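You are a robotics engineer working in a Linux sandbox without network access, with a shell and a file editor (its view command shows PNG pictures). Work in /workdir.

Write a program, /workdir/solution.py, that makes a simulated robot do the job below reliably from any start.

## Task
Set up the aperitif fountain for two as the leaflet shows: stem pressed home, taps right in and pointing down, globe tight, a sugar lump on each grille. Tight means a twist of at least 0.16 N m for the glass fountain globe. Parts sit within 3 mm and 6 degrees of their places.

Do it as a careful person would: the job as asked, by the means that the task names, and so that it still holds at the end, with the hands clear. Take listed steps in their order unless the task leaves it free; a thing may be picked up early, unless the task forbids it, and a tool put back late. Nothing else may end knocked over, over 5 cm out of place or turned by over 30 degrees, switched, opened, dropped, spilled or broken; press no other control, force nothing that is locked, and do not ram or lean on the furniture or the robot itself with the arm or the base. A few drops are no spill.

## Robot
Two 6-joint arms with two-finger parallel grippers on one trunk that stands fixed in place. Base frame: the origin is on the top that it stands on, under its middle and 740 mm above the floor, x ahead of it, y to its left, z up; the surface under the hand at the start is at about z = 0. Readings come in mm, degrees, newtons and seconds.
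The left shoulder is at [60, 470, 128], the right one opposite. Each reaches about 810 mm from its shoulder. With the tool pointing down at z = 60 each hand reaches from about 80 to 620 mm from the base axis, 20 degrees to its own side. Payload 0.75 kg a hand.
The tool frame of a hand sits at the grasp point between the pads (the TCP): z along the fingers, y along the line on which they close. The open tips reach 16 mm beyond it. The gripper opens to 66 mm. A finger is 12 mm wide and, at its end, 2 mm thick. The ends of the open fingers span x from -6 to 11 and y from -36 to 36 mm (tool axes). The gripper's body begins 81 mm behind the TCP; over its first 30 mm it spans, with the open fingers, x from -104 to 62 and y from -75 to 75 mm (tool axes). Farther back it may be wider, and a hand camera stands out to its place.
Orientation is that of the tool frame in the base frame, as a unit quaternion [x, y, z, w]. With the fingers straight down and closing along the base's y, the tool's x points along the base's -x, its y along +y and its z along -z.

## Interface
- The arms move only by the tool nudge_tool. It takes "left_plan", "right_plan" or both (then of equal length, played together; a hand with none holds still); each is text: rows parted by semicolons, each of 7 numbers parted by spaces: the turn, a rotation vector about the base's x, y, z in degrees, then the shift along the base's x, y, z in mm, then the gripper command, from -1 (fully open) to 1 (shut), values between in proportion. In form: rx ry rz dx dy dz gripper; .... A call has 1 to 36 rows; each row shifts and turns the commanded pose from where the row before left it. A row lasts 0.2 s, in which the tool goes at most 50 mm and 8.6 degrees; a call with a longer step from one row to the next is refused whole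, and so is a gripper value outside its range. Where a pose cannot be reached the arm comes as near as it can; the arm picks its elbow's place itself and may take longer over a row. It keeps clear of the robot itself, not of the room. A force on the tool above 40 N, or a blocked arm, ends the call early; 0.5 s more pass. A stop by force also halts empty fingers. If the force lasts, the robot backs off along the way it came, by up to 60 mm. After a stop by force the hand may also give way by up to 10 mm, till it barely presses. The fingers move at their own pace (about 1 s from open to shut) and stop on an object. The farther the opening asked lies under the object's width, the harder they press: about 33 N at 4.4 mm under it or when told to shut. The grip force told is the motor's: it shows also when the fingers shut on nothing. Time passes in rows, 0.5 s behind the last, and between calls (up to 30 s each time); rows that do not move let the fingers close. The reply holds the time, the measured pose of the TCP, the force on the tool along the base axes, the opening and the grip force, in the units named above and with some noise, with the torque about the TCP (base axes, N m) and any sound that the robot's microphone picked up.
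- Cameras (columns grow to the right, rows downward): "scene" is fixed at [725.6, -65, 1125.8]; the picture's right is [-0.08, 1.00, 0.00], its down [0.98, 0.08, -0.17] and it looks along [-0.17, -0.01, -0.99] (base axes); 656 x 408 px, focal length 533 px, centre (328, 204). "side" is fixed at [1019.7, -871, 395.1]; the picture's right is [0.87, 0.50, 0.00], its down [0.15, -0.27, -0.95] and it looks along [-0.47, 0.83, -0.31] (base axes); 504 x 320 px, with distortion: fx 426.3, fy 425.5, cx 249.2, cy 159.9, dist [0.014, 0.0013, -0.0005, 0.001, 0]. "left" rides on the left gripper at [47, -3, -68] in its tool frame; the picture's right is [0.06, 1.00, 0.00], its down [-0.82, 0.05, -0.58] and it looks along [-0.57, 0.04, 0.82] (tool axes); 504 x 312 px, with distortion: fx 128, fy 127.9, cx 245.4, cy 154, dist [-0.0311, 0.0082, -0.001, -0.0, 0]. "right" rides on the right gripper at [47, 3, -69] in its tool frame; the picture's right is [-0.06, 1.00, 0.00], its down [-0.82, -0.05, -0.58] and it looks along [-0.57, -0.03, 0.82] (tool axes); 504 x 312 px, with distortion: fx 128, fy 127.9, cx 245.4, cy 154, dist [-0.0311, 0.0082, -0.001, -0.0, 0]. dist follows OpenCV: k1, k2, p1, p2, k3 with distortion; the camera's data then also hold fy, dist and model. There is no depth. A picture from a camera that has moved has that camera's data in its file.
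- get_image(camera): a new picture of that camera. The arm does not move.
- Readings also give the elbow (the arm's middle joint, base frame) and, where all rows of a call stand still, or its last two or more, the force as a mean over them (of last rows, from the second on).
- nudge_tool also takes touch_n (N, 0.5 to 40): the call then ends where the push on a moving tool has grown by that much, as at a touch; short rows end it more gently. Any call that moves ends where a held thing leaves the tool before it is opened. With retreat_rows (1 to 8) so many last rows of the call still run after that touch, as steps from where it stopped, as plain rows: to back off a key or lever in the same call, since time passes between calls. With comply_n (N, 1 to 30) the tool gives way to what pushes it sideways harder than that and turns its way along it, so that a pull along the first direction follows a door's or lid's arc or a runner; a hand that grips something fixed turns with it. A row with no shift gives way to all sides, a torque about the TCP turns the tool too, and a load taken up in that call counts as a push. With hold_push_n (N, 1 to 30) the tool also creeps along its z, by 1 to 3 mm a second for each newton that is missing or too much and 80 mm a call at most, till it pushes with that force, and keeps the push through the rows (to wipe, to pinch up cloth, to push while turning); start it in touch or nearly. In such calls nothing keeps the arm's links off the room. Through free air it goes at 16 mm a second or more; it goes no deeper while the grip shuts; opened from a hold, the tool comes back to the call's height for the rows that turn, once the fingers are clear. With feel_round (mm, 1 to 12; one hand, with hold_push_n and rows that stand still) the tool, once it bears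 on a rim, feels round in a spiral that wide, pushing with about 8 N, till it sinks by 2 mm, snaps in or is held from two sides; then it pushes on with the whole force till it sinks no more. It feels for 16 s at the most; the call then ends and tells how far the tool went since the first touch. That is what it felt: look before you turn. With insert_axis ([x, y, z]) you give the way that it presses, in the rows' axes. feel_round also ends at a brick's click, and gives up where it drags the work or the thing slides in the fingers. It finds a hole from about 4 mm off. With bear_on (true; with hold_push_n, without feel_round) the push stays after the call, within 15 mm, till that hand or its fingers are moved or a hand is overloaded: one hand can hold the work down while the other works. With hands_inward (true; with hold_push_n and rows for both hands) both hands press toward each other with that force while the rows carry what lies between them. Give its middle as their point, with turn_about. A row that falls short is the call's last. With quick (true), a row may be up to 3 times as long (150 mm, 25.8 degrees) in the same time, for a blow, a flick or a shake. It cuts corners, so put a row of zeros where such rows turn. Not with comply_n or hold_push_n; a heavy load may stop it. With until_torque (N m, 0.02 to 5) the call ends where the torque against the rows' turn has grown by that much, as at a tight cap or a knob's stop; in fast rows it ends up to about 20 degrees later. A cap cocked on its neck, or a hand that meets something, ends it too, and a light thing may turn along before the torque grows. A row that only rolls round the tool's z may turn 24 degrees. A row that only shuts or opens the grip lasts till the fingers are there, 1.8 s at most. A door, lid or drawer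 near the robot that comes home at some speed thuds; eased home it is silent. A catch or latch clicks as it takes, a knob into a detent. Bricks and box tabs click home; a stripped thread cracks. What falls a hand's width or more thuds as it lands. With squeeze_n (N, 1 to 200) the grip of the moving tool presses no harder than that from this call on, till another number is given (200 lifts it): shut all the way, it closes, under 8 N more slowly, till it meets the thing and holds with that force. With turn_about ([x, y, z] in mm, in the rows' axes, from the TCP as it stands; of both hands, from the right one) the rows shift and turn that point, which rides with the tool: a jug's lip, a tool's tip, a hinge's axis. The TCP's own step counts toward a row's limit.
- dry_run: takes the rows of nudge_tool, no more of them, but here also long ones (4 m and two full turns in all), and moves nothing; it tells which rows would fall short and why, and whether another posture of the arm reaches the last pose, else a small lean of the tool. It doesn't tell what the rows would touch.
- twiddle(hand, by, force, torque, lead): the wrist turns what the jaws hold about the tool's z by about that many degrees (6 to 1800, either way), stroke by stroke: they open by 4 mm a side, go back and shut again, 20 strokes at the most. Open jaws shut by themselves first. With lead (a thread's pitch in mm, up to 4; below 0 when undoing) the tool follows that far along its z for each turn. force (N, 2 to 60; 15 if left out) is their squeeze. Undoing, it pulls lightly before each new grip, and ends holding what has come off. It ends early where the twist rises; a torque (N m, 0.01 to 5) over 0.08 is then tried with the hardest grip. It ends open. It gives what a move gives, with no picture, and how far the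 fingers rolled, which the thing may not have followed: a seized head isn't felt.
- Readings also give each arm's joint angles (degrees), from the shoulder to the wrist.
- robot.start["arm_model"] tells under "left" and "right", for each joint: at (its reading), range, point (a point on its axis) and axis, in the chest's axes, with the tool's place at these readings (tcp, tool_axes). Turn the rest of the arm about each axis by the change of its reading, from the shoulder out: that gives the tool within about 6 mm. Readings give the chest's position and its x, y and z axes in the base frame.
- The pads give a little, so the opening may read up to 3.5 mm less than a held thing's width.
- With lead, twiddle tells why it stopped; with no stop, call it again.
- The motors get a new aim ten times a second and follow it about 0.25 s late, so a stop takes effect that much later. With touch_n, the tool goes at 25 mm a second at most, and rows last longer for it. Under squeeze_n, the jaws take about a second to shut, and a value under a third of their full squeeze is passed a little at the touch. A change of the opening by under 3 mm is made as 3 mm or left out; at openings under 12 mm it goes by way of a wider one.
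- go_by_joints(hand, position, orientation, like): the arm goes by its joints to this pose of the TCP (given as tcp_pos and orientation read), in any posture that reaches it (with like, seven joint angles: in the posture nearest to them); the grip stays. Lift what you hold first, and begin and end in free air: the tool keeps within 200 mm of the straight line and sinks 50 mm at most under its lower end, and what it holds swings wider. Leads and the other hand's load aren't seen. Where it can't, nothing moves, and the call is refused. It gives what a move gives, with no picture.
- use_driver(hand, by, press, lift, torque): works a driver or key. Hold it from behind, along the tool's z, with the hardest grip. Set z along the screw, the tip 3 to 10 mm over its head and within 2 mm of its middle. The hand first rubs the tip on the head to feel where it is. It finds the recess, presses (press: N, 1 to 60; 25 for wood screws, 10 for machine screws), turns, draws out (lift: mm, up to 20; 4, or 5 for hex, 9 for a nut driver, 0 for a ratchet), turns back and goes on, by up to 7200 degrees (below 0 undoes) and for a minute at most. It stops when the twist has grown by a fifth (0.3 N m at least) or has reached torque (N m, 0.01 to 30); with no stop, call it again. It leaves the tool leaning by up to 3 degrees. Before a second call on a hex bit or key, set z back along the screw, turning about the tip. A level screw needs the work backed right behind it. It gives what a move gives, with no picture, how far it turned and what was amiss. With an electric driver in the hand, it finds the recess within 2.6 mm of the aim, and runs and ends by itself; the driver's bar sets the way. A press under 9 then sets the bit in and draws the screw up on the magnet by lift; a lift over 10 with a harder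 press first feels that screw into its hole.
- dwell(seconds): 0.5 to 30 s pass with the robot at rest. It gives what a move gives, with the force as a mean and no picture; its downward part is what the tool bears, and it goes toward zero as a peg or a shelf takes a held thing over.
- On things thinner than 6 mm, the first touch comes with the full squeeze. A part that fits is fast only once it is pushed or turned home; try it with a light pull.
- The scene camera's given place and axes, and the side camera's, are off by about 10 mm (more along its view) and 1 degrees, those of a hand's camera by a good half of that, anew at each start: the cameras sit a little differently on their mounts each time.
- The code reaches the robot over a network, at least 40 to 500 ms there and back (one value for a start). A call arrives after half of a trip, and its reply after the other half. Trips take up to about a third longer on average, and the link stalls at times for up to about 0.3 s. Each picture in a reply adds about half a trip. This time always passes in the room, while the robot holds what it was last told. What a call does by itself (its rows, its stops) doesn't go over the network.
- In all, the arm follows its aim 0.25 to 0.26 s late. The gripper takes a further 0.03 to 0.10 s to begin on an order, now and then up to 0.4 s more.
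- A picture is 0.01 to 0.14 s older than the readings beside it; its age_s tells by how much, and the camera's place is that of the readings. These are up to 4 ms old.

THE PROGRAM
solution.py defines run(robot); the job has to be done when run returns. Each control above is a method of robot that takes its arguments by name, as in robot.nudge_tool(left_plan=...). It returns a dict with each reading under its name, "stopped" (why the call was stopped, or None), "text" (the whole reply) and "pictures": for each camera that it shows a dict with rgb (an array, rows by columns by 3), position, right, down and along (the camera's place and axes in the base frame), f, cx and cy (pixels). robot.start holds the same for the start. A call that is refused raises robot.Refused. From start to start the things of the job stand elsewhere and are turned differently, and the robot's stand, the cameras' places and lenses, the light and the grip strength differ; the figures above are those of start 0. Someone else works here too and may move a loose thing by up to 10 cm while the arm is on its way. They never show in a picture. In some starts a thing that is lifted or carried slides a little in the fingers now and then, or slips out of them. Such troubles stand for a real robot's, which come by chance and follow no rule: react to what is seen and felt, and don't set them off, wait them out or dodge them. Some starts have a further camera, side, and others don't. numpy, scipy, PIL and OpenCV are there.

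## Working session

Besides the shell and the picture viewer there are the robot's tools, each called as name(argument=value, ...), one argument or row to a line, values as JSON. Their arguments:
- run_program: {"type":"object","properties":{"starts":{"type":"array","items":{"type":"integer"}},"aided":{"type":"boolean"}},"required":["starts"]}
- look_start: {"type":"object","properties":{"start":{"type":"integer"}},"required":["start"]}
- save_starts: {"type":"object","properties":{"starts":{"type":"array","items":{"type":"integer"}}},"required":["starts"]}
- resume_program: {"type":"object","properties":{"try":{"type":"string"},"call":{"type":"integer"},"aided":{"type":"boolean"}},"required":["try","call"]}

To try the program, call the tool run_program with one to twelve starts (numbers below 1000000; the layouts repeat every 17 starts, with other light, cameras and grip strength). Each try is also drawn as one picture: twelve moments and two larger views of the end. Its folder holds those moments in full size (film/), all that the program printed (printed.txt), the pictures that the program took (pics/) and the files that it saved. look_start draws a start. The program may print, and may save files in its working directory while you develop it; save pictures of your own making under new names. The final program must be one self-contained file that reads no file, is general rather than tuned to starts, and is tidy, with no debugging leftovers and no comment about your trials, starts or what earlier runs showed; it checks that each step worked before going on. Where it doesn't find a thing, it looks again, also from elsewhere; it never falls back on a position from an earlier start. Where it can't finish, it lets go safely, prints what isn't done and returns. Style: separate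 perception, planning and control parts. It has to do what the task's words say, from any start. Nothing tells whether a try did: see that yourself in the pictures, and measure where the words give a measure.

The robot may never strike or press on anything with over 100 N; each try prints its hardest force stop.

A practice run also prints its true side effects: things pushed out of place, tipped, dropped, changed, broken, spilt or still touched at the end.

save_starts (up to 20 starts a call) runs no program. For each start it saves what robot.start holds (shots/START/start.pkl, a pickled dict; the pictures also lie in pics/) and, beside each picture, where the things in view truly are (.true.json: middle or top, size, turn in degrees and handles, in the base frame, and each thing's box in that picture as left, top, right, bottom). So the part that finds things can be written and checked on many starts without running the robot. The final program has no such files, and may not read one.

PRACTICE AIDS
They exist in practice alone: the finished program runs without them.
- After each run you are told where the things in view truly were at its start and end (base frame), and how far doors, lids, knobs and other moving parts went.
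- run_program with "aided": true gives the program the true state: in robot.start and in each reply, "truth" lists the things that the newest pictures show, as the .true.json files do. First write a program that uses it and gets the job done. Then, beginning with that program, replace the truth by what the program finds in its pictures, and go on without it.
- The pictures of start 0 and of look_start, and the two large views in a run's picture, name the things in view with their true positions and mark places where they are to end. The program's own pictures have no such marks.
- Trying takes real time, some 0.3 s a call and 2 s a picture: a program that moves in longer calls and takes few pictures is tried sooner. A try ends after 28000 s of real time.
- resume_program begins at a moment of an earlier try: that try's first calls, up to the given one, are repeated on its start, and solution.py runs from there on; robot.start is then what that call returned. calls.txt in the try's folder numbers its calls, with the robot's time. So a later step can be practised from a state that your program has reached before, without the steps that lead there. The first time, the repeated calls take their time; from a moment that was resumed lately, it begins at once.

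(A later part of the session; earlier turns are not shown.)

```bash
cd /workdir && cat src/05_picture.py src/06_belief.py
```

```text
# ======================================================================================
# Perception
# ======================================================================================

SIDES = ("left", "right")
OTHER = dict(zip(SIDES, SIDES[::-1]))


def read_tcp(reply, side):
    pose = shift(reply[side + "_tcp_pos"])
    pose[:3, :3] = Rotation.from_quat(reply[side + "_orientation"]).as_matrix()
    return pose


def camera_pose(data):
    return frame(data["position"], data["along"], data["right"])


def sample(image, pixels):
    """An image's values at pixels of any shape."""
    flat = pixels.reshape(-1, 2).astype(np.float32)
    grid = np.resize(flat, (len(flat) // 512 + 1, 512, 2))
    values = cv2.remap(image, grid, None, cv2.INTER_LINEAR, borderMode=cv2.BORDER_REPLICATE)
    return values.reshape(-1, *image.shape[2:])[:len(flat)].reshape(pixels.shape[:-1] + image.shape[2:])


def blurred(image, size):
    return cv2.GaussianBlur(image.astype(np.float32), (0, 0), size)


def ramp(values, zero, one):
    return np.clip((values - zero) / (one - zero), 0, 1)


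def disc(radius):
    return cv2.getStructuringElement(cv2.MORPH_ELLIPSE, (2 * int(radius) + 1,) * 2)


class Layer:
    """An image of three channels in which edges are sought."""

    ORIENTATIONS = 8

    def __init__(self, image):
        self.image, self._responses = image, {}

    def edges_across(self, pixels, normals, shades, reach, count=4):
        """The strongest edges across each pixel: their offsets along its normal, and their strengths.

        Where shade is 1 only edges count that get darker along the normal, where -1 brighter.
        """
        steps = np.arange(-reach - 1, reach + 1.01, 0.5)
        sideways = np.stack([-normals[:, 1], normals[:, 0]], 1)
        line = pixels[:, None] + steps[:, None] * normals[:, None]
        before, middle, after = (sample(self.image, line + s * sideways[:, None]) for s in (-1, 0, 1))
        profile = (before + middle + after) / 3
        change = profile[:, 2:] - profile[:, :-2]
        slope = np.where(change.sum(2) * shades[:, None] > 0, 0, norm(change))
        askew = norm(after - before)[:, 1:-1] / 2
        left, peak, right = slope[:, :-2], slope[:, 1:-1], slope[:, 2:]
        strength = np.where((peak >= left) & (peak > right), peak - 1.2 * askew[:, 1:-1], 0)
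        offsets = steps[2:-2] + 0.25 * (right - left) / np.maximum(2 * peak - left - right, 1e-3)
        best = np.argsort(-strength, 1)[:, :count]
        return np.take_along_axis(offsets, best, 1), np.maximum(np.take_along_axis(strength, best, 1), 0)

    def response(self, spread):
        """For each orientation and pixel, how sure it is that such an edge lies within spread of it."""
        if spread not in self._responses:
            if spread == 0:
                dx, dy = (cv2.Sobel(self.image, cv2.CV_32F, *order, scale=0.125) for order in ((1, 0), (0, 1)))
                xx, xy, yy = (cv2.transform(product, np.ones((1, 3))) for product in (dx * dx, 2 * dx * dy, dy * dy))
                spokes = turn(Z, np.arange(self.ORIENTATIONS) * 180 / self.ORIENTATIONS)[:, :2, 0].astype(np.float32)
                slopes = np.sqrt(np.abs([xx * c * c + xy * c * s + yy * s * s for c, s in spokes]))
                clear = np.maximum(slopes - 1.5 * np.roll(slopes, self.ORIENTATIONS // 2, 0) - 1.5, 0)
                maps = clear / (clear + 6)
            else:
                maps = np.stack([blurred(cv2.dilate(m, disc(spread)), 0.6 * spread) for m in self.response(0)])
            maps[:, [0, -1]] = maps[:, :, [0, -1]] = maps.mean()
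            self._responses[spread] = maps
        return self._responses[spread]

    def respond(self, pixels, normals, spread):
        """The response at pixels to edges with those normals."""
        bins = np.round(heading(normals) / 180 * self.ORIENTATIONS).astype(int) % self.ORIENTATIONS
        u, v = (np.clip(pixels[..., i] + 0.5, 0, self.image.shape[1 - i] - 1).astype(int) for i in (0, 1))
        return self.response(spread)[bins, v, u]


class Picture:
    """One picture with its lens and its colours."""

    def __init__(self, camera, data):
        self.camera = camera
        self.rgb = np.asarray(data["rgb"], np.float32)
        self.size = np.array(self.rgb.shape[1::-1])
        self.focal = np.array([data["f"], data.get("fy", data["f"])])
        self.centre = np.array([data["cx"], data["cy"]]) - 0.5
        self.lens = np.asarray(data.get("dist", np.zeros(5)), float)
        self.pose = camera_pose(data)

    def pixels(self, points):
        """Where points given in the camera's axes appear; far outside for those behind it."""
        depth = np.maximum(points[..., 2], 1e-3)
        x, y = np.clip(points[..., 0] / depth, -4, 4), np.clip(points[..., 1] / depth, -4, 4)
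        k1, k2, p1, p2, _ = self.lens
        r2 = x * x + y * y
        bent = 1 + r2 * (k1 + k2 * r2)
        u = x * bent + 2 * p1 * x * y + p2 * (r2 + 2 * x * x)
        v = y * bent + 2 * p2 * x * y + p1 * (r2 + 2 * y * y)
        return np.stack([u, v], -1) * self.focal + self.centre

    def project(self, points):
        return self.pixels(apply(inverse(self.pose), points))

    def rays(self, pixels):
        """The directions, in outer axes, in which pixels look."""
        pixels = np.asarray(pixels, float)
        flat = (pixels - self.centre) / self.focal
        ones = np.ones(flat.shape[:-1] + (1,))
        for _ in range(6):
            flat = flat + 0.9 * (pixels - self.pixels(np.concatenate([flat, ones], -1))) / self.focal
        return unit(np.concatenate([flat, ones], -1)) @ self.pose[:3, :3].T

    def on_plane(self, pixels, z):
        rays = self.rays(pixels)
        return place(self.pose) + rays * ((z - self.pose[2, 3]) / np.minimum(rays[..., 2:], -1e-3))

    def inside(self, pixels, margin=3):
        return np.all((pixels > margin) & (pixels < self.size - 1 - margin), -1)

    def tints(self):
        """Each pixel as a mix of the wood and the board near it: warmth (wood 1, board -1), greenness, brightness."""
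        rgb = blurred(self.rgb, 0.7) + 1
        small = rgb[::4, ::4]
        redness = (small[..., 0] - small[..., 2]) / small.sum(2)
        grounds = []
        for chosen, usual in ((redness > 0.13, (170, 125, 83)), (redness < -0.09, (72, 102, 126))):
            colour = np.median(np.vstack([small[chosen & (small.max(2) > 70)], [usual] * 15]), 0)
            alike = (angle_between(small, colour) < 4.5) & (np.abs(np.log(norm(small) / norm(colour))) < 0.6)
            weights = cv2.erode(alike.astype(np.uint8), disc(1))[..., None]
            local = (blurred(small * weights, 6) + 0.02 * colour) / (blurred(weights, 6)[..., None] + 0.02)
            grounds.append(cv2.resize(local.astype(np.float32), self.size))
        wood, blue = grounds
        normal = unit(np.cross(blue, wood))
        warm, cold, green = ((rgb * axis).sum(2) for axis in (np.cross(normal, blue), np.cross(wood, normal), normal))
        total = np.maximum(warm + cold, 1)
        maps = (warm - cold) / total, green / np.maximum(rgb.sum(2), 220), total / norm(np.cross(blue, wood))
        return [m.astype(np.float32) for m in maps]

    def standout(self):
        """How surely each pixel shows something other than table or board, from 0 to 1."""
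        warmth, green, _ = self.tints
        return blurred(np.maximum(ramp(np.abs(warmth), 0.8, 0.4), ramp(green, 0.006, 0.018)), 1)

    def hues(self):
        """How surely each pixel has each of the colours of the things, from 0 to 1."""
        warmth, green, brightness = self.tints
        pale = cv2.morphologyEx(ramp(np.abs(warmth), 0.8, 0.5) * ramp(brightness, 0.5, 0.7), cv2.MORPH_OPEN, np.ones((3, 3)))
        brass, tinted = ramp(green, 0.015, 0.03), ramp(green, 0.003, 0.008)
        dark = ramp(brightness, 0.8, 0.6) * ramp(np.abs(warmth), 0.9, 0.7)
        return {"blue": ramp(warmth, -0.3, -0.7), "pale": pale * ramp(green, 0.014, 0.006),
                "brass": np.maximum(brass, 0.6 * np.maximum(pale, tinted)), "green": np.maximum(tinted, 0.7 * pale),
                "dark": np.maximum(dark, 0.8 * brass)}

    def covered(self, things, margin):
        """Which pixels some shapes at their poses cover."""
        mask = np.zeros(self.rgb.shape[:2], np.uint8)
        for shape, pose in things:
            for corners in shape.corners:
                points = apply(inverse(self.pose) @ pose, corners)
                if points[:, 2].min() > 5:
                    cv2.fillConvexPoly(mask, cv2.convexHull(self.pixels(points).round().astype(np.int32)), 1)
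        return cv2.dilate(mask, disc(margin)) > 0

    def colours(self):
        return Layer(blurred(self.rgb, 0.6))

    def greenery(self):
        """The faint green of glass, which shows its outline before any background."""
        return Layer(cv2.merge([3900 * blurred(np.clip(self.tints[1], -0.02, 0.05), 1)] * 3))


class Edges:
    """The edges that a body should show in a picture, and those found near them."""

    FAINT = 6.0     # the contrast of an edge that is half trusted

    def __init__(self, picture, shape, pose, blockers=(), spacing=2.0):
        eye = place(picture.pose)
        self.picture, self.layer = picture, picture.greenery if shape.glassy else picture.colours
        local, tangents, outward = shape.outline(apply(inverse(pose), eye))
        points, tangents, outward = apply(pose, local), tangents @ pose[:3, :3].T, outward @ pose[:3, :3].T
        tangents *= np.where((np.cross(points - eye, tangents) * outward).sum(1) < 0, -1, 1)[:, None]
        pixels = picture.project(points)
        runs = (picture.project(points + 0.1 * tangents) - pixels) / 0.1
        lengths = norm(runs) * shape.step
        keep = picture.inside(pixels) & (np.cumsum(np.minimum(lengths / spacing, 1)) % 1 < lengths / spacing)
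        for other, at in blockers:
            middle = apply(at, other.middle) - eye
            rays = points - eye
            nearest = rays * np.clip(rays @ middle / (rays * rays).sum(1), 0, 1)[:, None]
            test = keep & (norm(nearest - middle) < other.radius)
            keep[test] = ~other.hides(apply(inverse(at), eye), apply(inverse(at), points[test]), slack=0.1)
        self.local, self.pixels, self.contours = local[keep], pixels[keep], outward[keep].any(1)
        self.normals = unit(runs[keep] @ [[0, 1], [-1, 0]])
        self.shades = shape.shade * self.contours
        self.count = keep.sum()

    def search(self, reach):
        self.offsets, self.strengths = self.layer.edges_across(self.pixels, self.normals, self.shades, reach)
        return self

    def across(self, points):
        return ((self.picture.project(points) - self.pixels) * self.normals).sum(-1)

    def rows(self, pose):
        """How far each edge moves across itself, in pixels, with the body's motion."""
        points = apply(pose, self.local)
        probes = self.across(points + 0.05 * np.eye(4, 3)[:, None])
        pull = (probes[:3] - probes[3]).T / 0.05
        return np.hstack([pull, np.cross(points, pull)])

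    def measure(self, pose, width):
        """Residuals in pixels, their weights, and their change with the body's motion."""
        misses = self.offsets - self.across(apply(pose, self.local))[:, None]
        trust = self.strengths ** 2 / (self.strengths ** 2 + self.FAINT ** 2)
        merit = trust * np.sqrt(self.strengths) * np.exp(-0.5 * (misses / width) ** 2)
        rows, best = np.arange(self.count), merit.argmax(1)
        residuals = misses[rows, best]
        weights = trust[rows, best] / (1 + (residuals / width) ** 2) ** 2 * np.where(self.contours, 1, 0.6)
        return residuals, weights, self.rows(pose)

    def match(self, pose):
        """The share of the edges that are found where the pose puts them."""
        return self.measure(pose, 1.2)[1].sum() / np.where(self.contours, 1, 0.6).sum()


class Belief:
    """The joint uncertainty of everything that is estimated: an extended Kalman filter."""

    SIZE = 180

    def __init__(self):
        self.error = np.zeros(self.SIZE)
        self.covariance = np.zeros((self.SIZE, self.SIZE))
        self.members = []

    def claim(self, member, sigma):
        first = self.members[-1].slot.stop if self.members else 0
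        self.members.append(member)
        member.slot = slice(first, first + len(sigma))
        self.forget(member.slot, np.diag(np.square(sigma)))

    def forget(self, slot, covariance):
        self.covariance[slot], self.covariance[:, slot] = 0, 0
        self.covariance[slot, slot] = covariance

    def propose(self, link, information, pull):
        """Tries the error that best explains a measured motion; link takes errors to that motion."""
        cross = self.covariance @ link.T
        gain = np.linalg.inv(np.eye(len(link)) + information @ link @ cross)
        self.error = cross @ gain @ (pull + information @ link @ self.error)

    def accept(self, link, information):
        cross = self.covariance @ link.T
        self.covariance -= cross @ np.linalg.solve(np.eye(len(link)) + information @ link @ cross, information) @ cross.T
        self.covariance = (self.covariance + self.covariance.T) / 2
        for member in self.members:
            member.absorb(self.error[member.slot])
        self.discard()

    def discard(self):
        self.error = np.zeros(self.SIZE)


class Frame:
    """A pose that is estimated, relative to a parent or to the room."""

    def __init__(self, belief, local, sigma, parent=None):
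        self.belief, self.local, self.parent = belief, local, parent
        belief.claim(self, sigma)

    def absorb(self, error):
        self.local = nudged(self.local, error) if error.any() else self.local

    def pose(self):
        error = self.belief.error[self.slot]
        local = nudged(self.local, error) if error.any() else self.local
        return self.parent.pose() @ local if self.parent else local

    def motion(self):
        """The motion of space with which it moves for each error of the belief, as columns."""
        if not self.parent:
            columns, outer = np.zeros((6, self.belief.SIZE)), np.eye(4)
        else:
            columns, outer = self.parent.motion(), self.parent.pose()
        columns[:, self.slot] += carried(outer) @ twists(self.local)
        return columns

    def _spread(self, sigma, axes):
        """The covariance of steps of that size in some axes, which are given in the room."""
        if axes is None:
            return np.diag(np.square(sigma))
        inner = inverse(self.parent.pose()) @ axes if self.parent else axes
        steps = np.linalg.solve(twists(self.local), carried(inner) @ twists(np.eye(4))) * sigma
        return steps @ steps.T

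    def reset(self, parent, pose, sigma, axes=None):
        """Puts it at a pose in the room, from now on carried by that parent."""
        self.parent = parent
        self.local = inverse(parent.pose()) @ pose if parent else pose
        self.belief.forget(self.slot, self._spread(sigma, axes))

    def loosen(self, sigma, axes=None):
        self.belief.covariance[self.slot, self.slot] += self._spread(sigma, axes)

    def doubt(self, other, point):
        """How uncertain the place of a point on it is, seen from another frame."""
        link = self.motion() - other.motion()
        link = link[:3] + np.cross(link[3:].T, point).T
        return np.sqrt(np.trace(link @ self.belief.covariance @ link.T))


class Linkage:
    """The true place of an arm's end: each joint is read with an offset, and the arm stands shifted."""

    def __init__(self, belief, arm):
        self.belief, self.arm = belief, arm
        self.values = np.zeros(9)
        self.joints, self.rest = np.zeros(6), np.eye(4)
        belief.claim(self, [0.7, 0.7, 0.7, 3, 3, 3, 9, 9, 5])

    @property
    def offsets(self):
        return (self.values + self.belief.error[self.slot])[:6]

    @property
    def stand(self):
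        return shift((self.values + self.belief.error[self.slot])[6:])

    def absorb(self, error):
        self.values = self.values + error

    def read(self, joints, tcp):
        self.joints, self.rest = joints, inverse(self.arm.tcp(joints)) @ tcp

    def pose(self):
        return self.stand @ self.arm.tcp(self.joints + self.offsets) @ self.rest

    def motion(self):
        columns = np.zeros((6, self.belief.SIZE))
        columns[:, self.slot] = np.hstack([carried(self.stand) @ self.arm.joint_twists(self.joints + self.offsets),
                                           np.eye(6)[:, :3]])
        return columns


class Tool(Frame):
    """The true TCP. It wanders a little about the end of its linkage as the arm moves."""

    WANDER = np.array([0.9, 0.9, 0.9, 0.2, 0.2, 0.2])
    OPEN = 66.0

    def __init__(self, belief, arm):
        super().__init__(belief, np.eye(4), self.WANDER, Linkage(belief, arm))
        self.gap = self.OPEN

    def read(self, joints, tcp, gap):
        kept = np.exp(-np.abs(joints - self.parent.joints).sum() / 60)
        self.local = nudged(np.eye(4), kept * difference(self.local, np.eye(4)))
        self.belief.covariance[self.slot] *= kept
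        self.belief.covariance[:, self.slot] *= kept
        self.loosen(self.WANDER * np.sqrt(1 - kept ** 2))
        self.parent.read(joints, tcp)
        self.gap = gap

    def fingers(self):
        return [(shape, self.pose() @ shift(Y * side * self.gap / 2)) for side, shape in FINGERS.items()]


class Body(Frame):
    """A thing in the room."""

    def __init__(self, belief, kind, pose, sigma):
        super().__init__(belief, pose, sigma)
        self.kind, self.shape = kind, kind.shape
        self.known = True       # false while it has to be looked for
        self.match = None       # the share of its edges that the last picture showed where expected
        self.inspected = False  # whether it has been seen from close by since it was last moved

    def middle(self):
        return apply(self.pose(), self.shape.middle)

    def seen(self):
        return (self.match or 0) > self.kind.least_match


def edge_information(residuals, weights, rows, contours, most=40, noise=0.45, swelling=0.3):
    """What edges tell about a motion, as information matrix and pull.

    Edges next to each other share their errors, so no more than some of them count; and the
    whole contour may look swollen or shrunk by blur.
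    """
    weights = weights * min(1, most / max(weights.sum(), 1e-6)) / noise ** 2
    rows = np.column_stack([rows, contours])
    information, pull = rows.T @ (rows * weights[:, None]), rows.T @ (weights * residuals)
    share = information[:-1, -1] / (information[-1, -1] + swelling ** -2)
    return information[:-1, :-1] - np.outer(share, information[-1, :-1]), pull[:-1] - share * pull[-1]


def cross_entropy(score, size, spreads, count=300):
    """The best point of a score over standard normal variables, sought with ever sharper responses."""
    random = np.random.default_rng(0)
    mean, covariance = np.zeros(size), np.eye(size) * 1.5
    for spread in spreads:
        samples = random.multivariate_normal(mean, covariance, count)
        samples[0] = mean
        elite = samples[np.argsort(-score(samples, spread))[:count // 12]]
        mean, covariance = elite.mean(0), np.cov(elite.T) * 1.3 + np.eye(size) * 2e-4
    return mean


def sight(body, camera, picture, blockers):
    """Fits a body's edges in a picture and lets the belief learn from it if they match.

    Gives the share of the edges that match, or None if too little of the body is in view.
    """
    belief = body.belief
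    picture.pose = camera.pose()
    edges = Edges(picture, body.shape, body.pose(), blockers)
    if edges.count < 14:
        return None
    link = body.motion() - camera.motion()
    values, vectors = np.linalg.eigh(link @ belief.covariance @ link.T)
    root = vectors * np.sqrt(np.maximum(values, 1e-14))
    blur = np.sqrt(np.mean(np.square(edges.rows(body.pose()) @ root).sum(1)))
    if blur > 1.6:
        centre = shift(body.middle())
        steps = np.linalg.solve(twists(centre), root)
        thinned = slice(None, None, 1 + edges.count // 120)
        points, normals = apply(inverse(centre) @ body.pose(), edges.local[thinned]), edges.normals[thinned]

        def score(samples, spread):
            pixels = picture.pixels(apply(inverse(picture.pose) @ nudged(centre, samples @ steps.T), points))
            return edges.layer.respond(pixels, normals, spread).mean(1) - 0.003 * np.square(samples).sum(1)

        best = cross_entropy(score, 6, [s for s in (6, 6, 4, 4, 2, 2, 1, 1) if s < 1.3 * blur])
        belief.error = belief.covariance @ link.T @ np.linalg.lstsq(root.T, best, rcond=None)[0]
    for reach, width in ((5, 2.2), (3, 1.2), (2, 0.8))[int(blur < 0.8):]:
        picture.pose = camera.pose()
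        edges = Edges(picture, body.shape, body.pose(), blockers)
        if edges.count < 10:
            belief.discard()
            return None
        edges.search(reach)
        for _ in range(2):
            information, pull = edge_information(*edges.measure(body.pose(), width), edges.contours)
            belief.propose(link, information, pull)
            picture.pose = camera.pose()
    match = edges.match(body.pose())
    surprise = norm(np.linalg.lstsq(root, link @ belief.error, rcond=None)[0])
    if match > body.kind.least_match and surprise < 6.5:
        belief.accept(link, information)
    else:
        belief.discard()
        match = min(match, body.kind.least_match)
    picture.pose = camera.pose()
    return match
```

```bash
cd /workdir && cat src/07_search.py src/07_search2.py src/08_room.py src/09_space.py
```

```text
def lying_poses(kind, step, ups=None):
    """Ways in which a thing can lie with its middle over the origin, on the plane z = 0."""
    poses = []
    for up in ups or kind.ups:
        upright = inverse(frame(np.zeros(3), up, X if abs(unit(up)[0]) < 0.7 else Z)) @ shift(-kind.shape.middle)
        upright = shift(-Z * apply(upright, kind.shape.hull)[:, 2].min()) @ upright
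        same = angle_between(kind.alike[:, :3, :3] @ up, up) < 1
        poses.extend(turn(Z, np.arange(0, 360 / same.sum(), step if same.sum() < 5 else 360)) @ upright)
    return poses


def fitness(edges, pixels, spread):
    """How well edges at those pixels agree with the picture's edges and with what stands out in it."""
    picture, rim = edges.picture, edges.contours
    inner, outer = (sample(picture.standout, pixels[..., rim, :] + s * edges.normals[rim]) for s in (-1.5, 2))
    return edges.layer.respond(pixels, edges.normals, spread).mean(-1) + (inner - outer).sum(-1) / max(rim.sum(), 1)


FREE, FIRM = np.array([[6, 6, 5, 14, 14, 14], [6, 6, 1, 0.6, 0.6, 14]])    # how far a fit may stray from its first pose


def polish(kind, pose, views, spread=FREE):
    """Fits a pose to the edges in several views: pairs of a picture and what may hide things in it.

    Gives the pose, the share of edges that match, and a score to compare fits by.
    """
    middle, first = shift(kind.shape.middle), pose
    prior = np.diag(spread ** -2)
    for reach, width in ((6, 3), (4, 2), (3, 1.2), (2, 0.8)):
        seen = [Edges(picture, kind.shape, pose, blockers) for picture, blockers in views]
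        seen = [edges.search(reach) for edges in seen if edges.count > 5]
        for _ in range(2):
            information, pull = prior.copy(), -prior @ difference(pose @ middle, first @ middle)
            for edges in seen:
                residuals, weights, rows = edges.measure(pose, width)
                more = edge_information(residuals, weights, rows @ twists(pose @ middle), edges.contours)
                information, pull = information + more[0], pull + more[1]
            pose = nudged(pose @ middle, np.linalg.solve(information, pull)) @ inverse(middle)
    if not seen:
        return pose, 0, 0
    shares = unit([edges.count for edges in seen]) ** 2
    match = shares @ [edges.match(pose) for edges in seen]
    score = shares @ [fitness(edges, edges.picture.project(apply(pose, edges.local)), 0) for edges in seen]
    return pose, match, match + score / 2


def best_fit(kind, poses, shifts, views, count=8, spread=FREE):
    """The best fit of a thing that is near one of some poses, shifted by one of some shifts."""
    guesses = []
    for pose in poses:
        scores = np.zeros(len(shifts))
        for picture, blockers in views:
            edges = Edges(picture, kind.shape, pose, blockers, spacing=3)
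            if edges.count > 5:
                scores += fitness(edges, picture.project(apply(pose, edges.local) + shifts[:, None]), 1)
        guesses.append((scores.max(), shift(shifts[scores.argmax()]) @ pose))
    chosen = []
    for _, pose in sorted(guesses, key=lambda guess: -guess[0]):
        if len(chosen) < count and all(distance(pose @ kind.alike, other)[1].min() > 20 for other in chosen):
            chosen.append(pose)
    return max((polish(kind, pose, views, spread) for pose in chosen), key=lambda fit: fit[2])


def fit_lying(kind, spot, views, reach):
    """The best fit of a thing near a spot: lying firmly on it, unless a leaning or raised pose is clearly better."""
    def fit(ups, heights, count, spread):
        poses = shift(spot) @ lying_poses(kind, 8 if kind.shape.radius > 60 else 15, ups)
        steps = np.arange(-reach, reach + 1, 3)
        return best_fit(kind, poses, np.array(list(itertools.product(steps, steps, heights))), views, count, spread)

    firm, free = fit(kind.rests, [0], 4, FIRM), fit(kind.ups, [0, 4, 9], 8, FREE)
    return firm if firm[2] > free[2] - 0.04 else free


def fit_held(part, pinch, views):
    """The best fit of a thing that may have slid and turned between the pads, whose pose is pinch."""
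    steps = np.arange(-10, 10.1, 1.25)
    poses = turn_about(place(pinch), pinch[:3, 1], np.arange(-66, 67, 6)) @ part.pose()
    return best_fit(part.kind, poses, np.array(list(itertools.product(steps, [0], steps))) @ pinch[:3, :3].T, views, 4)


CELL = 3.0
GRID = np.stack(np.meshgrid(np.arange(-90, 810, CELL), np.arange(-720, 720, CELL), 0, indexing="ij"), -1)[:, :, 0]


def from_above(picture, image, height):
    """An image in a picture's pixels as seen from straight above, at some height; zero out of view."""
    pixels = picture.project(GRID + height * Z)
    return sample(image.astype(np.float32), pixels) * picture.inside(pixels, 1)


def stencil(shape, pose, line):
    """A filter that responds to a shape's outline as seen along a line, and not to what is round it."""
    halo = 2 + int(shape.radius / 40)
    half = int(shape.radius * norm(line / line[2]) / CELL) + halo + 2
    inside = np.zeros((2 * half + 1,) * 2, np.uint8)
    for corners in shape.corners:
        points = (corners - shape.middle) @ pose[:3, :3].T
        cells = (points - points[:, 2:] * line / line[2])[:, 1::-1] / CELL + half
        cv2.fillConvexPoly(inside, cv2.convexHull((cells * 16).round().astype(np.int32)), 1, shift=4)
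    ring = cv2.dilate(inside, disc(halo + 1)) - cv2.dilate(inside, disc(1))
    return (inside / inside.sum() - ring / ring.sum()).astype(np.float32) / 2


def likely_poses(kind, picture, evidence, allowed, poses=None, line=-Z):
    """The few places where a thing's outline best fits evidence from -1 to 1, as scores and poses."""
    poses = poses or lying_poses(kind, min(20, 700 / kind.shape.radius))
    heights = [round(apply(pose, kind.shape.middle)[2]) + 4 for pose in poses]
    charts = {height: from_above(picture, evidence, height) for height in set(heights)}
    best, which = np.zeros(allowed.shape, np.float32), np.zeros(allowed.shape, int)
    for i, (pose, height) in enumerate(zip(poses, heights)):
        scores = cv2.filter2D(charts[height], -1, stencil(kind.shape, pose, line), borderType=cv2.BORDER_CONSTANT)
        which[scores > best] = i
        best = np.maximum(best, scores)
    best *= allowed
    found = []
    while len(found) < 4 and best.max() > 0.1:
        cell = np.unravel_index(best.argmax(), best.shape)
        found.append((best[cell], shift(GRID[cell]) @ poses[which[cell]]))
        best[norm(GRID - GRID[cell]) < kind.shape.radius + 8] = 0
    return found


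ROUGHLY_FLAT = [30, 30, 0.1, 0.05, 0.05, 2]     # how unsure the first pose of a thing is that lies flat on the table


class Room:
    """What is known of the hands, the cameras and the things on the table."""

    def __init__(self, start):
        self.belief = Belief()
        self.tools = {side: Tool(self.belief, Arm(start, side)) for side in SIDES}
        self.cameras = {"scene": Frame(self.belief, camera_pose(start["pictures"]["scene"]), [10, 10, 16, 1, 1, 1])}
        self.mounts = {side: inverse(read_tcp(start, side)) @ camera_pose(start["pictures"][side]) for side in SIDES}
        for side, tool in self.tools.items():
            self.cameras[side] = Frame(self.belief, self.mounts[side], [6, 6, 6, 0.5, 0.5, 0.5], tool)
        self.jaws = Body(self.belief, Kind("finger", FINGERS[1], "dark"), np.eye(4), np.zeros(6))
        self.bodies, self.clutter, self.front = [], [], None
        self.suspect = []   # balls round spots where something may lie that has not been made out
        self.read(start)

    def read(self, reply):
        for side, tool in self.tools.items():
            joints, tcp = np.delete(reply[side + "_joint angles"], 2), read_tcp(reply, side)
            finer = tool.parent.arm.nearest(tcp, joints)
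            if np.abs(finer - joints).max() < 0.25:
                joints = (joints + finer) / 2
            tool.read(joints, tcp, reply[side + "_finger_gap"])

    def read_camera(self, camera, data):
        """A hand's picture tells where that hand has crept to since the last readings."""
        if camera in SIDES:
            linkage = self.tools[camera].parent
            linkage.read(linkage.joints, camera_pose(data) @ inverse(self.mounts[camera]))

    def add(self, kind, pose, sigma):
        self.bodies.append(Body(self.belief, kind, pose, sigma))
        return self.bodies[-1]

    def arm_as_balls(self, side, at_tool):
        linkage = self.tools[side].parent
        centres, radii, _ = arm_balls(linkage.arm, linkage.joints + linkage.offsets, at_tool)
        return Balls(apply(linkage.stand, centres), radii), np.eye(4)

    def blockers(self, camera, but=None):
        """All that may hide something from a camera."""
        found = [(body.shape, body.pose()) for body in self.bodies if body is not but and body.known and not body.shape.glassy]
        for side, tool in self.tools.items():
            found += tool.fingers() + ([] if side == camera else [self.arm_as_balls(side, GRIPPER_BALLS)])
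        return found

    def calibrate_mount(self, picture):
        """Finds where a hand's camera sits, from the dark fingers in its picture."""
        tool, camera = self.tools[picture.camera], self.cameras[picture.camera]
        dark = 1 / (1 + np.exp((picture.rgb.max(2) - 85) / 10))
        for size, spreads in ((4, (8, 8, 5, 5, 3, 3, 2, 2)), (1.6, (3, 3, 2, 2))):
            picture.pose = camera.pose()
            seen = [(Edges(picture, shape, pose, spacing=5), pose) for shape, pose in tool.fingers()]
            points = np.vstack([apply(pose, edges.local[edges.contours]) for edges, pose in seen])
            normals = np.vstack([edges.normals[edges.contours] for edges, _ in seen])

            def score(samples, spread):
                pixels = picture.project(points - size * samples[:, None])
                inner, outer = (sample(blurred(dark, spread), pixels + normals * spread * s) for s in (-1.2, 1.2))
                return (inner - outer).mean(1)

            camera.reset(tool, shift(size * cross_entropy(score, 3, spreads)) @ picture.pose, [1.5] * 3 + [0.45] * 3)
        matches = []
        for shape, pose in tool.fingers() * 2:
            self.jaws.shape = shape
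            self.jaws.reset(tool, pose, [0.15] * 3 + [0.1] * 3)
            matches.append(sight(self.jaws, camera, picture, []) or 0)
        return min(matches[2:]) > self.jaws.kind.least_match

    def see(self, picture, bodies=None):
        """Learns from a picture, beginning with the largest things in it."""
        camera = self.cameras[picture.camera]
        picture.pose = camera.pose()

        def looming(body):
            return picture.focal[0] * body.shape.radius / norm(body.middle() - place(picture.pose))

        for body in sorted(bodies or self.bodies, key=lambda b: (b.kind not in FLAT, -looming(b))):
            body.match = None
            if body.known and body.kind is not LEAFLET and looming(body) > (9 if body.inspected else 13):
                body.match = sight(body, camera, picture, self.blockers(picture.camera, body))

    def lay(self, body, pose, sigma):
        """Notes that a thing lies on the table, where it is known as well as the nearest board is."""
        body.reset(self.landmark(place(pose)), pose, sigma, shift(apply(pose, body.shape.middle)))
        body.known = True

    def landmark(self, point):
        """The nearest board, or else the fixed camera."""
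        return min(self.of_kind(*BOARDS), key=lambda board: norm(board.middle() - point), default=self.cameras["scene"])

    def under(self, point):
        """The spot on the board or the table under a point."""
        return point * [1, 1, 0] + Z * self.ground(point)

    def held_by(self, side):
        return next((body for body in self.bodies if body.parent is self.tools[side]), None)

    def of_kind(self, *kinds):
        return [body for body in self.bodies if body.kind in kinds]

    def ground(self, points):
        """The height of the board or the table under points."""
        heights = np.zeros(np.shape(points)[:-1])
        for board in self.of_kind(*BOARDS):
            heights[np.all(np.abs(apply(inverse(board.pose()), points)[..., :2]) < (145, 135), -1)] = BOARD_TOP
        return heights


class Finder:
    """Seeks things all over the table in one picture, leaving out what is accounted for."""

    def __init__(self, room, picture):
        self.room, self.picture = room, picture
        picture.pose = room.cameras[picture.camera].pose()
        arms = [room.arm_as_balls(side, gripper_balls(tool.gap)) for side, tool in room.tools.items() if side != picture.camera]
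        self.hidden = picture.covered(arms, 9) | picture.covered(sum((tool.fingers() for tool in room.tools.values()), []), 4)
        self.views = [(picture, room.blockers(picture.camera))]

    def evidence(self, hue, hidden=-0.6):
        known = [(body.shape, body.pose()) for body in self.room.bodies if body.known and body.kind not in BOARDS]
        taken = self.picture.covered(known + self.room.clutter, 2)
        return np.where(self.hidden, hidden, np.where(taken, -0.6, 2 * hue - 1))

    def table_front(self):
        """How far ahead the table reaches."""
        plain = from_above(self.picture, 1 - 2 * np.minimum(2 * self.picture.standout, 1), 0)[:, 40:-40].mean(1)
        return GRID[np.cumsum(plain * (GRID[:, 0, 0] > 450)).argmax(), 0, 0]

    def on_table(self):
        return (GRID[..., 0] > 190) & (GRID[..., 0] < self.room.front + 10)

    def flattened(self, pose):
        return frame(self.picture.on_plane(self.picture.project(place(pose)), 0), Z, pose[:3, 0])

    def flat_things(self, kinds, count):
        """The kinds and poses of large flat things that look alike at first sight, as they do when turned round."""
        found = []
        for score, pose in likely_poses(kinds[0], self.picture, self.evidence(self.picture.hues[kinds[0].colour], 0), self.on_table()):
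            if score > 0.6 and len(found) < count:
                fits = [(kind, *polish(kind, pose @ turn(Z, angle), self.views)) for kind in kinds for angle in range(0, 360, 90)]
                kind, pose, *_ = max(fits, key=lambda fit: fit[-1])
                found.append((kind, self.flattened(pose)))
        return found

    def leaflet(self):
        """The pose of the leaflet, which stands between the arms and faces the work."""
        between_the_arms = (GRID[..., 0] < 330) & (np.abs(GRID[..., 1]) < 330)
        facing = [pose for pose in lying_poses(LEAFLET, 2) if pose[0, 0] > 0.8]
        evidence = self.evidence(self.picture.hues["pale"], 0)
        found = likely_poses(LEAFLET, self.picture, evidence, between_the_arms, facing, [200, 0, 130] - place(self.picture.pose))
        return self.flattened(polish(LEAFLET, found[0][1], self.views)[0]) if found else None

    def clutter(self):
        """Balls over all that is too large to be a part."""
        unknown = (from_above(self.picture, self.evidence(self.picture.standout), 40) > 0) & (GRID[..., 0] < self.room.front - 40)
        cores = cv2.erode((unknown & self.on_table()).astype(np.uint8), disc(62 / CELL), borderValue=0)
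        spots = GRID[::8, ::8][(unknown & (cv2.dilate(cores, disc(100 / CELL)) > 0))[::8, ::8]]
        return [(Balls(np.vstack([spots + 25 * Z, spots + 70 * Z]), np.full(2 * len(spots), 28)), np.eye(4))] if len(spots) else []

    def part(self, kind, shunned=(), near=None):
        """The likeliest pose of a part, away from spots where it was sought in vain; None if none is likely."""
        allowed, line = self.on_table(), -Z
        for spot in shunned:
            allowed &= norm((GRID - spot)[..., :2]) > 22
        if near is not None:
            allowed &= norm((GRID - near)[..., :2]) < 70 + kind.shape.radius
            line = near - place(self.picture.pose)
        likely = likely_poses(kind, self.picture, self.evidence(self.picture.hues[kind.colour]), allowed, line=line)
        best = (0, None)
        for score, pose in likely:
            if score > max(0.3, likely[0][0] - 0.15):
                pose, _, merit = fit_lying(kind, self.room.under(apply(pose, kind.shape.middle)), self.views, 3)
                best = max(best, (score + merit / 2, pose), key=lambda found: found[0])
        return best[1]


# ======================================================================================
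# Planning
# ======================================================================================

class Space:
    """Where one arm is free to go, as the room is believed to be now. Joint angles are the true ones."""

    def __init__(self, room, side, ignored=(), alone=False):
        self.side, self.tool = side, room.tools[side]
        self.arm = copy.copy(self.tool.parent.arm)
        self.arm.shoulder = apply(self.tool.parent.stand, self.arm.shoulder)
        self.joints = self.tool.parent.joints + self.tool.parent.offsets
        self.load = np.zeros((0, 5))
        self.obstacles = room.clutter + room.suspect
        for body in room.bodies:
            if body.parent is self.tool:
                self.carry(body.kind, body.local)
            elif body not in ignored and body.known:
                self.obstacles.append((body.shape, body.pose()))
        if not alone:
            self.obstacles.append(room.arm_as_balls(OTHER[side], gripper_balls(room.tools[OTHER[side]].gap)))

    def carry(self, kind, pose_in_tool):
        self.load = np.column_stack([apply(pose_in_tool, kind.balls[:, :3]), kind.balls[:, 3:]])

    def postures(self, poses):
        """The joint angles for tool poses, well away from limits and singularities; else NaN."""
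        joints = self.arm.solve(poses)[0]
        good = np.all((joints > self.arm.limits[:, 0] + 9) & (joints < self.arm.limits[:, 1] - 9), -1)
        return np.where((good & (joints[..., 2] > 31) & (joints[..., 4] > 17))[..., None], joints, np.nan)

    @staticmethod
    def strain(joints):
        """A cost that grows toward a stretched elbow, a straight wrist and the ends of the rolls."""
        def under(value, comfortable, span):
            return np.square(np.maximum(comfortable - value, 0) / span)

        rolls = under(-np.abs(joints[..., 3]), -110, 50) + under(-np.abs(joints[..., 5]), -140, 30)
        return np.nan_to_num(under(joints[..., 2], 58, 20) + under(joints[..., 4], 38, 16) + rolls, nan=np.inf)

    def slack(self, joints, gap, loaded=False, most=40.0):
        """How much room the arm has beyond its margins, in each of many postures."""
        flat = np.reshape(joints, (-1, 6))
        result, reached = np.full(len(flat), -np.inf), np.flatnonzero(~np.isnan(flat[:, 0]))
        at_tool = np.vstack([gripper_balls(gap), self.load]) if loaded else gripper_balls(gap)
        for chunk in np.array_split(reached, 1 + len(reached) // 400) if len(reached) else ():
            centres, radii, margins = arm_balls(self.arm, flat[chunk], at_tool)
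            keep_off = np.broadcast_to(radii + margins, centres.shape[:-1])
            off_its_base = norm((centres - self.arm.shoulder)[..., :2]) - np.where(np.arange(len(radii)) < 13, -np.inf, 90)
            free = np.minimum(np.minimum(centres[..., 2], off_its_base) - keep_off, most)
            for shape, pose in self.obstacles:
                near = norm(centres - apply(pose, shape.middle)) - shape.radius - keep_off < free
                if near.any():
                    room = shape.clearance(apply(inverse(pose), centres[near])) - keep_off[near]
                    free[near] = np.minimum(free[near], room)
            result[chunk] = free.min(1)
        return result.reshape(np.shape(joints)[:-1])

    def _passable(self, starts, ends, gap, wanted):
        """Whether straight joint moves keep clear; wanted gives the slack needed for each TCP place."""
        count = int(np.clip(np.abs(ends - starts).max() / 2.5, 4, 45))
        path = starts + np.linspace(0, 1, count + 1)[1:, None, None] * (ends - starts)
        return np.all(self.slack(path, gap, True, 25) >= wanted(place(self.arm.tcp(path))), 0)

    def route(self, goal, gap):
        """Postures, straight between which the arm and its load get to the goal; None if there are none."""
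        ends = np.array([self.joints, goal])
        places, slacks = place(self.arm.tcp(ends)), self.slack(ends, gap, True) - 2
        random = np.random.default_rng(0)
        for comfort, growth in ((22, 0.25), (9, 0.1)):
            def wanted(tcp):
                return np.minimum(comfort, (slacks + growth * norm(tcp[..., None, :] - places)).min(-1))

            if self._passable(ends[:1], ends[1:], gap, wanted)[0]:
                return [goal]
            for spread in (0.4, 1, 1.6):
                between = ends[0] + random.uniform(0, 1, (60, 1)) * (ends[1] - ends[0])
                vias = between + spread * random.normal([0, -14, 0, 0, 0, 0], [12, 12, 16, 18, 16, 18], (60, 6))
                vias = self.postures(self.arm.tcp(vias))
                vias = vias[self.slack(vias, gap, True) > comfort]
                if not len(vias):
                    continue
                cost = norm((vias[:, None] - ends) * [2, 2, 1.5, 1, 1, 0.7])
                leaving, arriving = (np.flatnonzero(self._passable(end[None], vias, gap, wanted)) for end in ends)
                pairs = sorted(itertools.product(leaving, arriving),
                               key=lambda p: cost[p[0], 0] + cost[p[1], 1] + 1.5 * norm(vias[p[0]] - vias[p[1]]))
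                for a, b in pairs[:12]:
                    if a == b or self._passable(vias[[a]], vias[[b]], gap, wanted)[0]:
                        return [vias[a], vias[b], goal]
        return None

    def views(self, point, reach, keep_off):
        """Postures in which the hand's camera sees a point from that far, and the directions it looks in."""
        tilts = [(0, 0)] + list(itertools.product((18, 34, 50, 66, 80), range(0, 360, 30)))
        turns = np.array([turn(Z, bearing) @ turn(Y, 180 - tilt) @ turn(Z, roll)
                          for tilt, bearing in tilts for roll in range(0, 360, 30)])
        aim = unit([-0.22, 0, 1])
        joints = self.postures(shift(point) @ turns @ shift(-EYE - reach * aim))
        good = self.slack(joints, Tool.OPEN, True) > keep_off
        return joints[good], turns[good, :3, :3] @ aim


def plan_view(room, side, point, reach, earlier=(), keep_off=12, but=None):
    """The best posture to see a point from, and its line of sight, which differs from earlier ones."""
    space = Space(room, side)
    blockers = [(shape, inverse(at)) for shape, at in room.blockers(side, but)]
    around_it = point + 14 * np.vstack([np.eye(3), -np.eye(3), np.zeros((2, 3))])
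    best = (np.inf, None, None)
    for more in range(0, 150, 30):
        if more / 25 > best[0]:
            break
        joints, sights = space.views(point, reach + more, keep_off)
        costs = space.strain(joints) + norm(joints - space.joints) / 200 + more / 25
        costs += angle_between(sights, -Z) / (45 if len(earlier) else 25)
        for line in earlier:
            costs += 6 * np.square(sights @ unit(line)) ** 2
        for i in np.argsort(costs)[:30]:
            if costs[i] < best[0]:
                eye, near = point - sights[i] * (reach + more), around_it - sights[i] * 24
                hidden = np.any([shape.hides(apply(at, eye), apply(at, near)) for shape, at in blockers], 0)
                best = min(best, (costs[i] + 6 * hidden.mean(), joints[i], sights[i]), key=lambda view: view[0])
    return best[1:]
```

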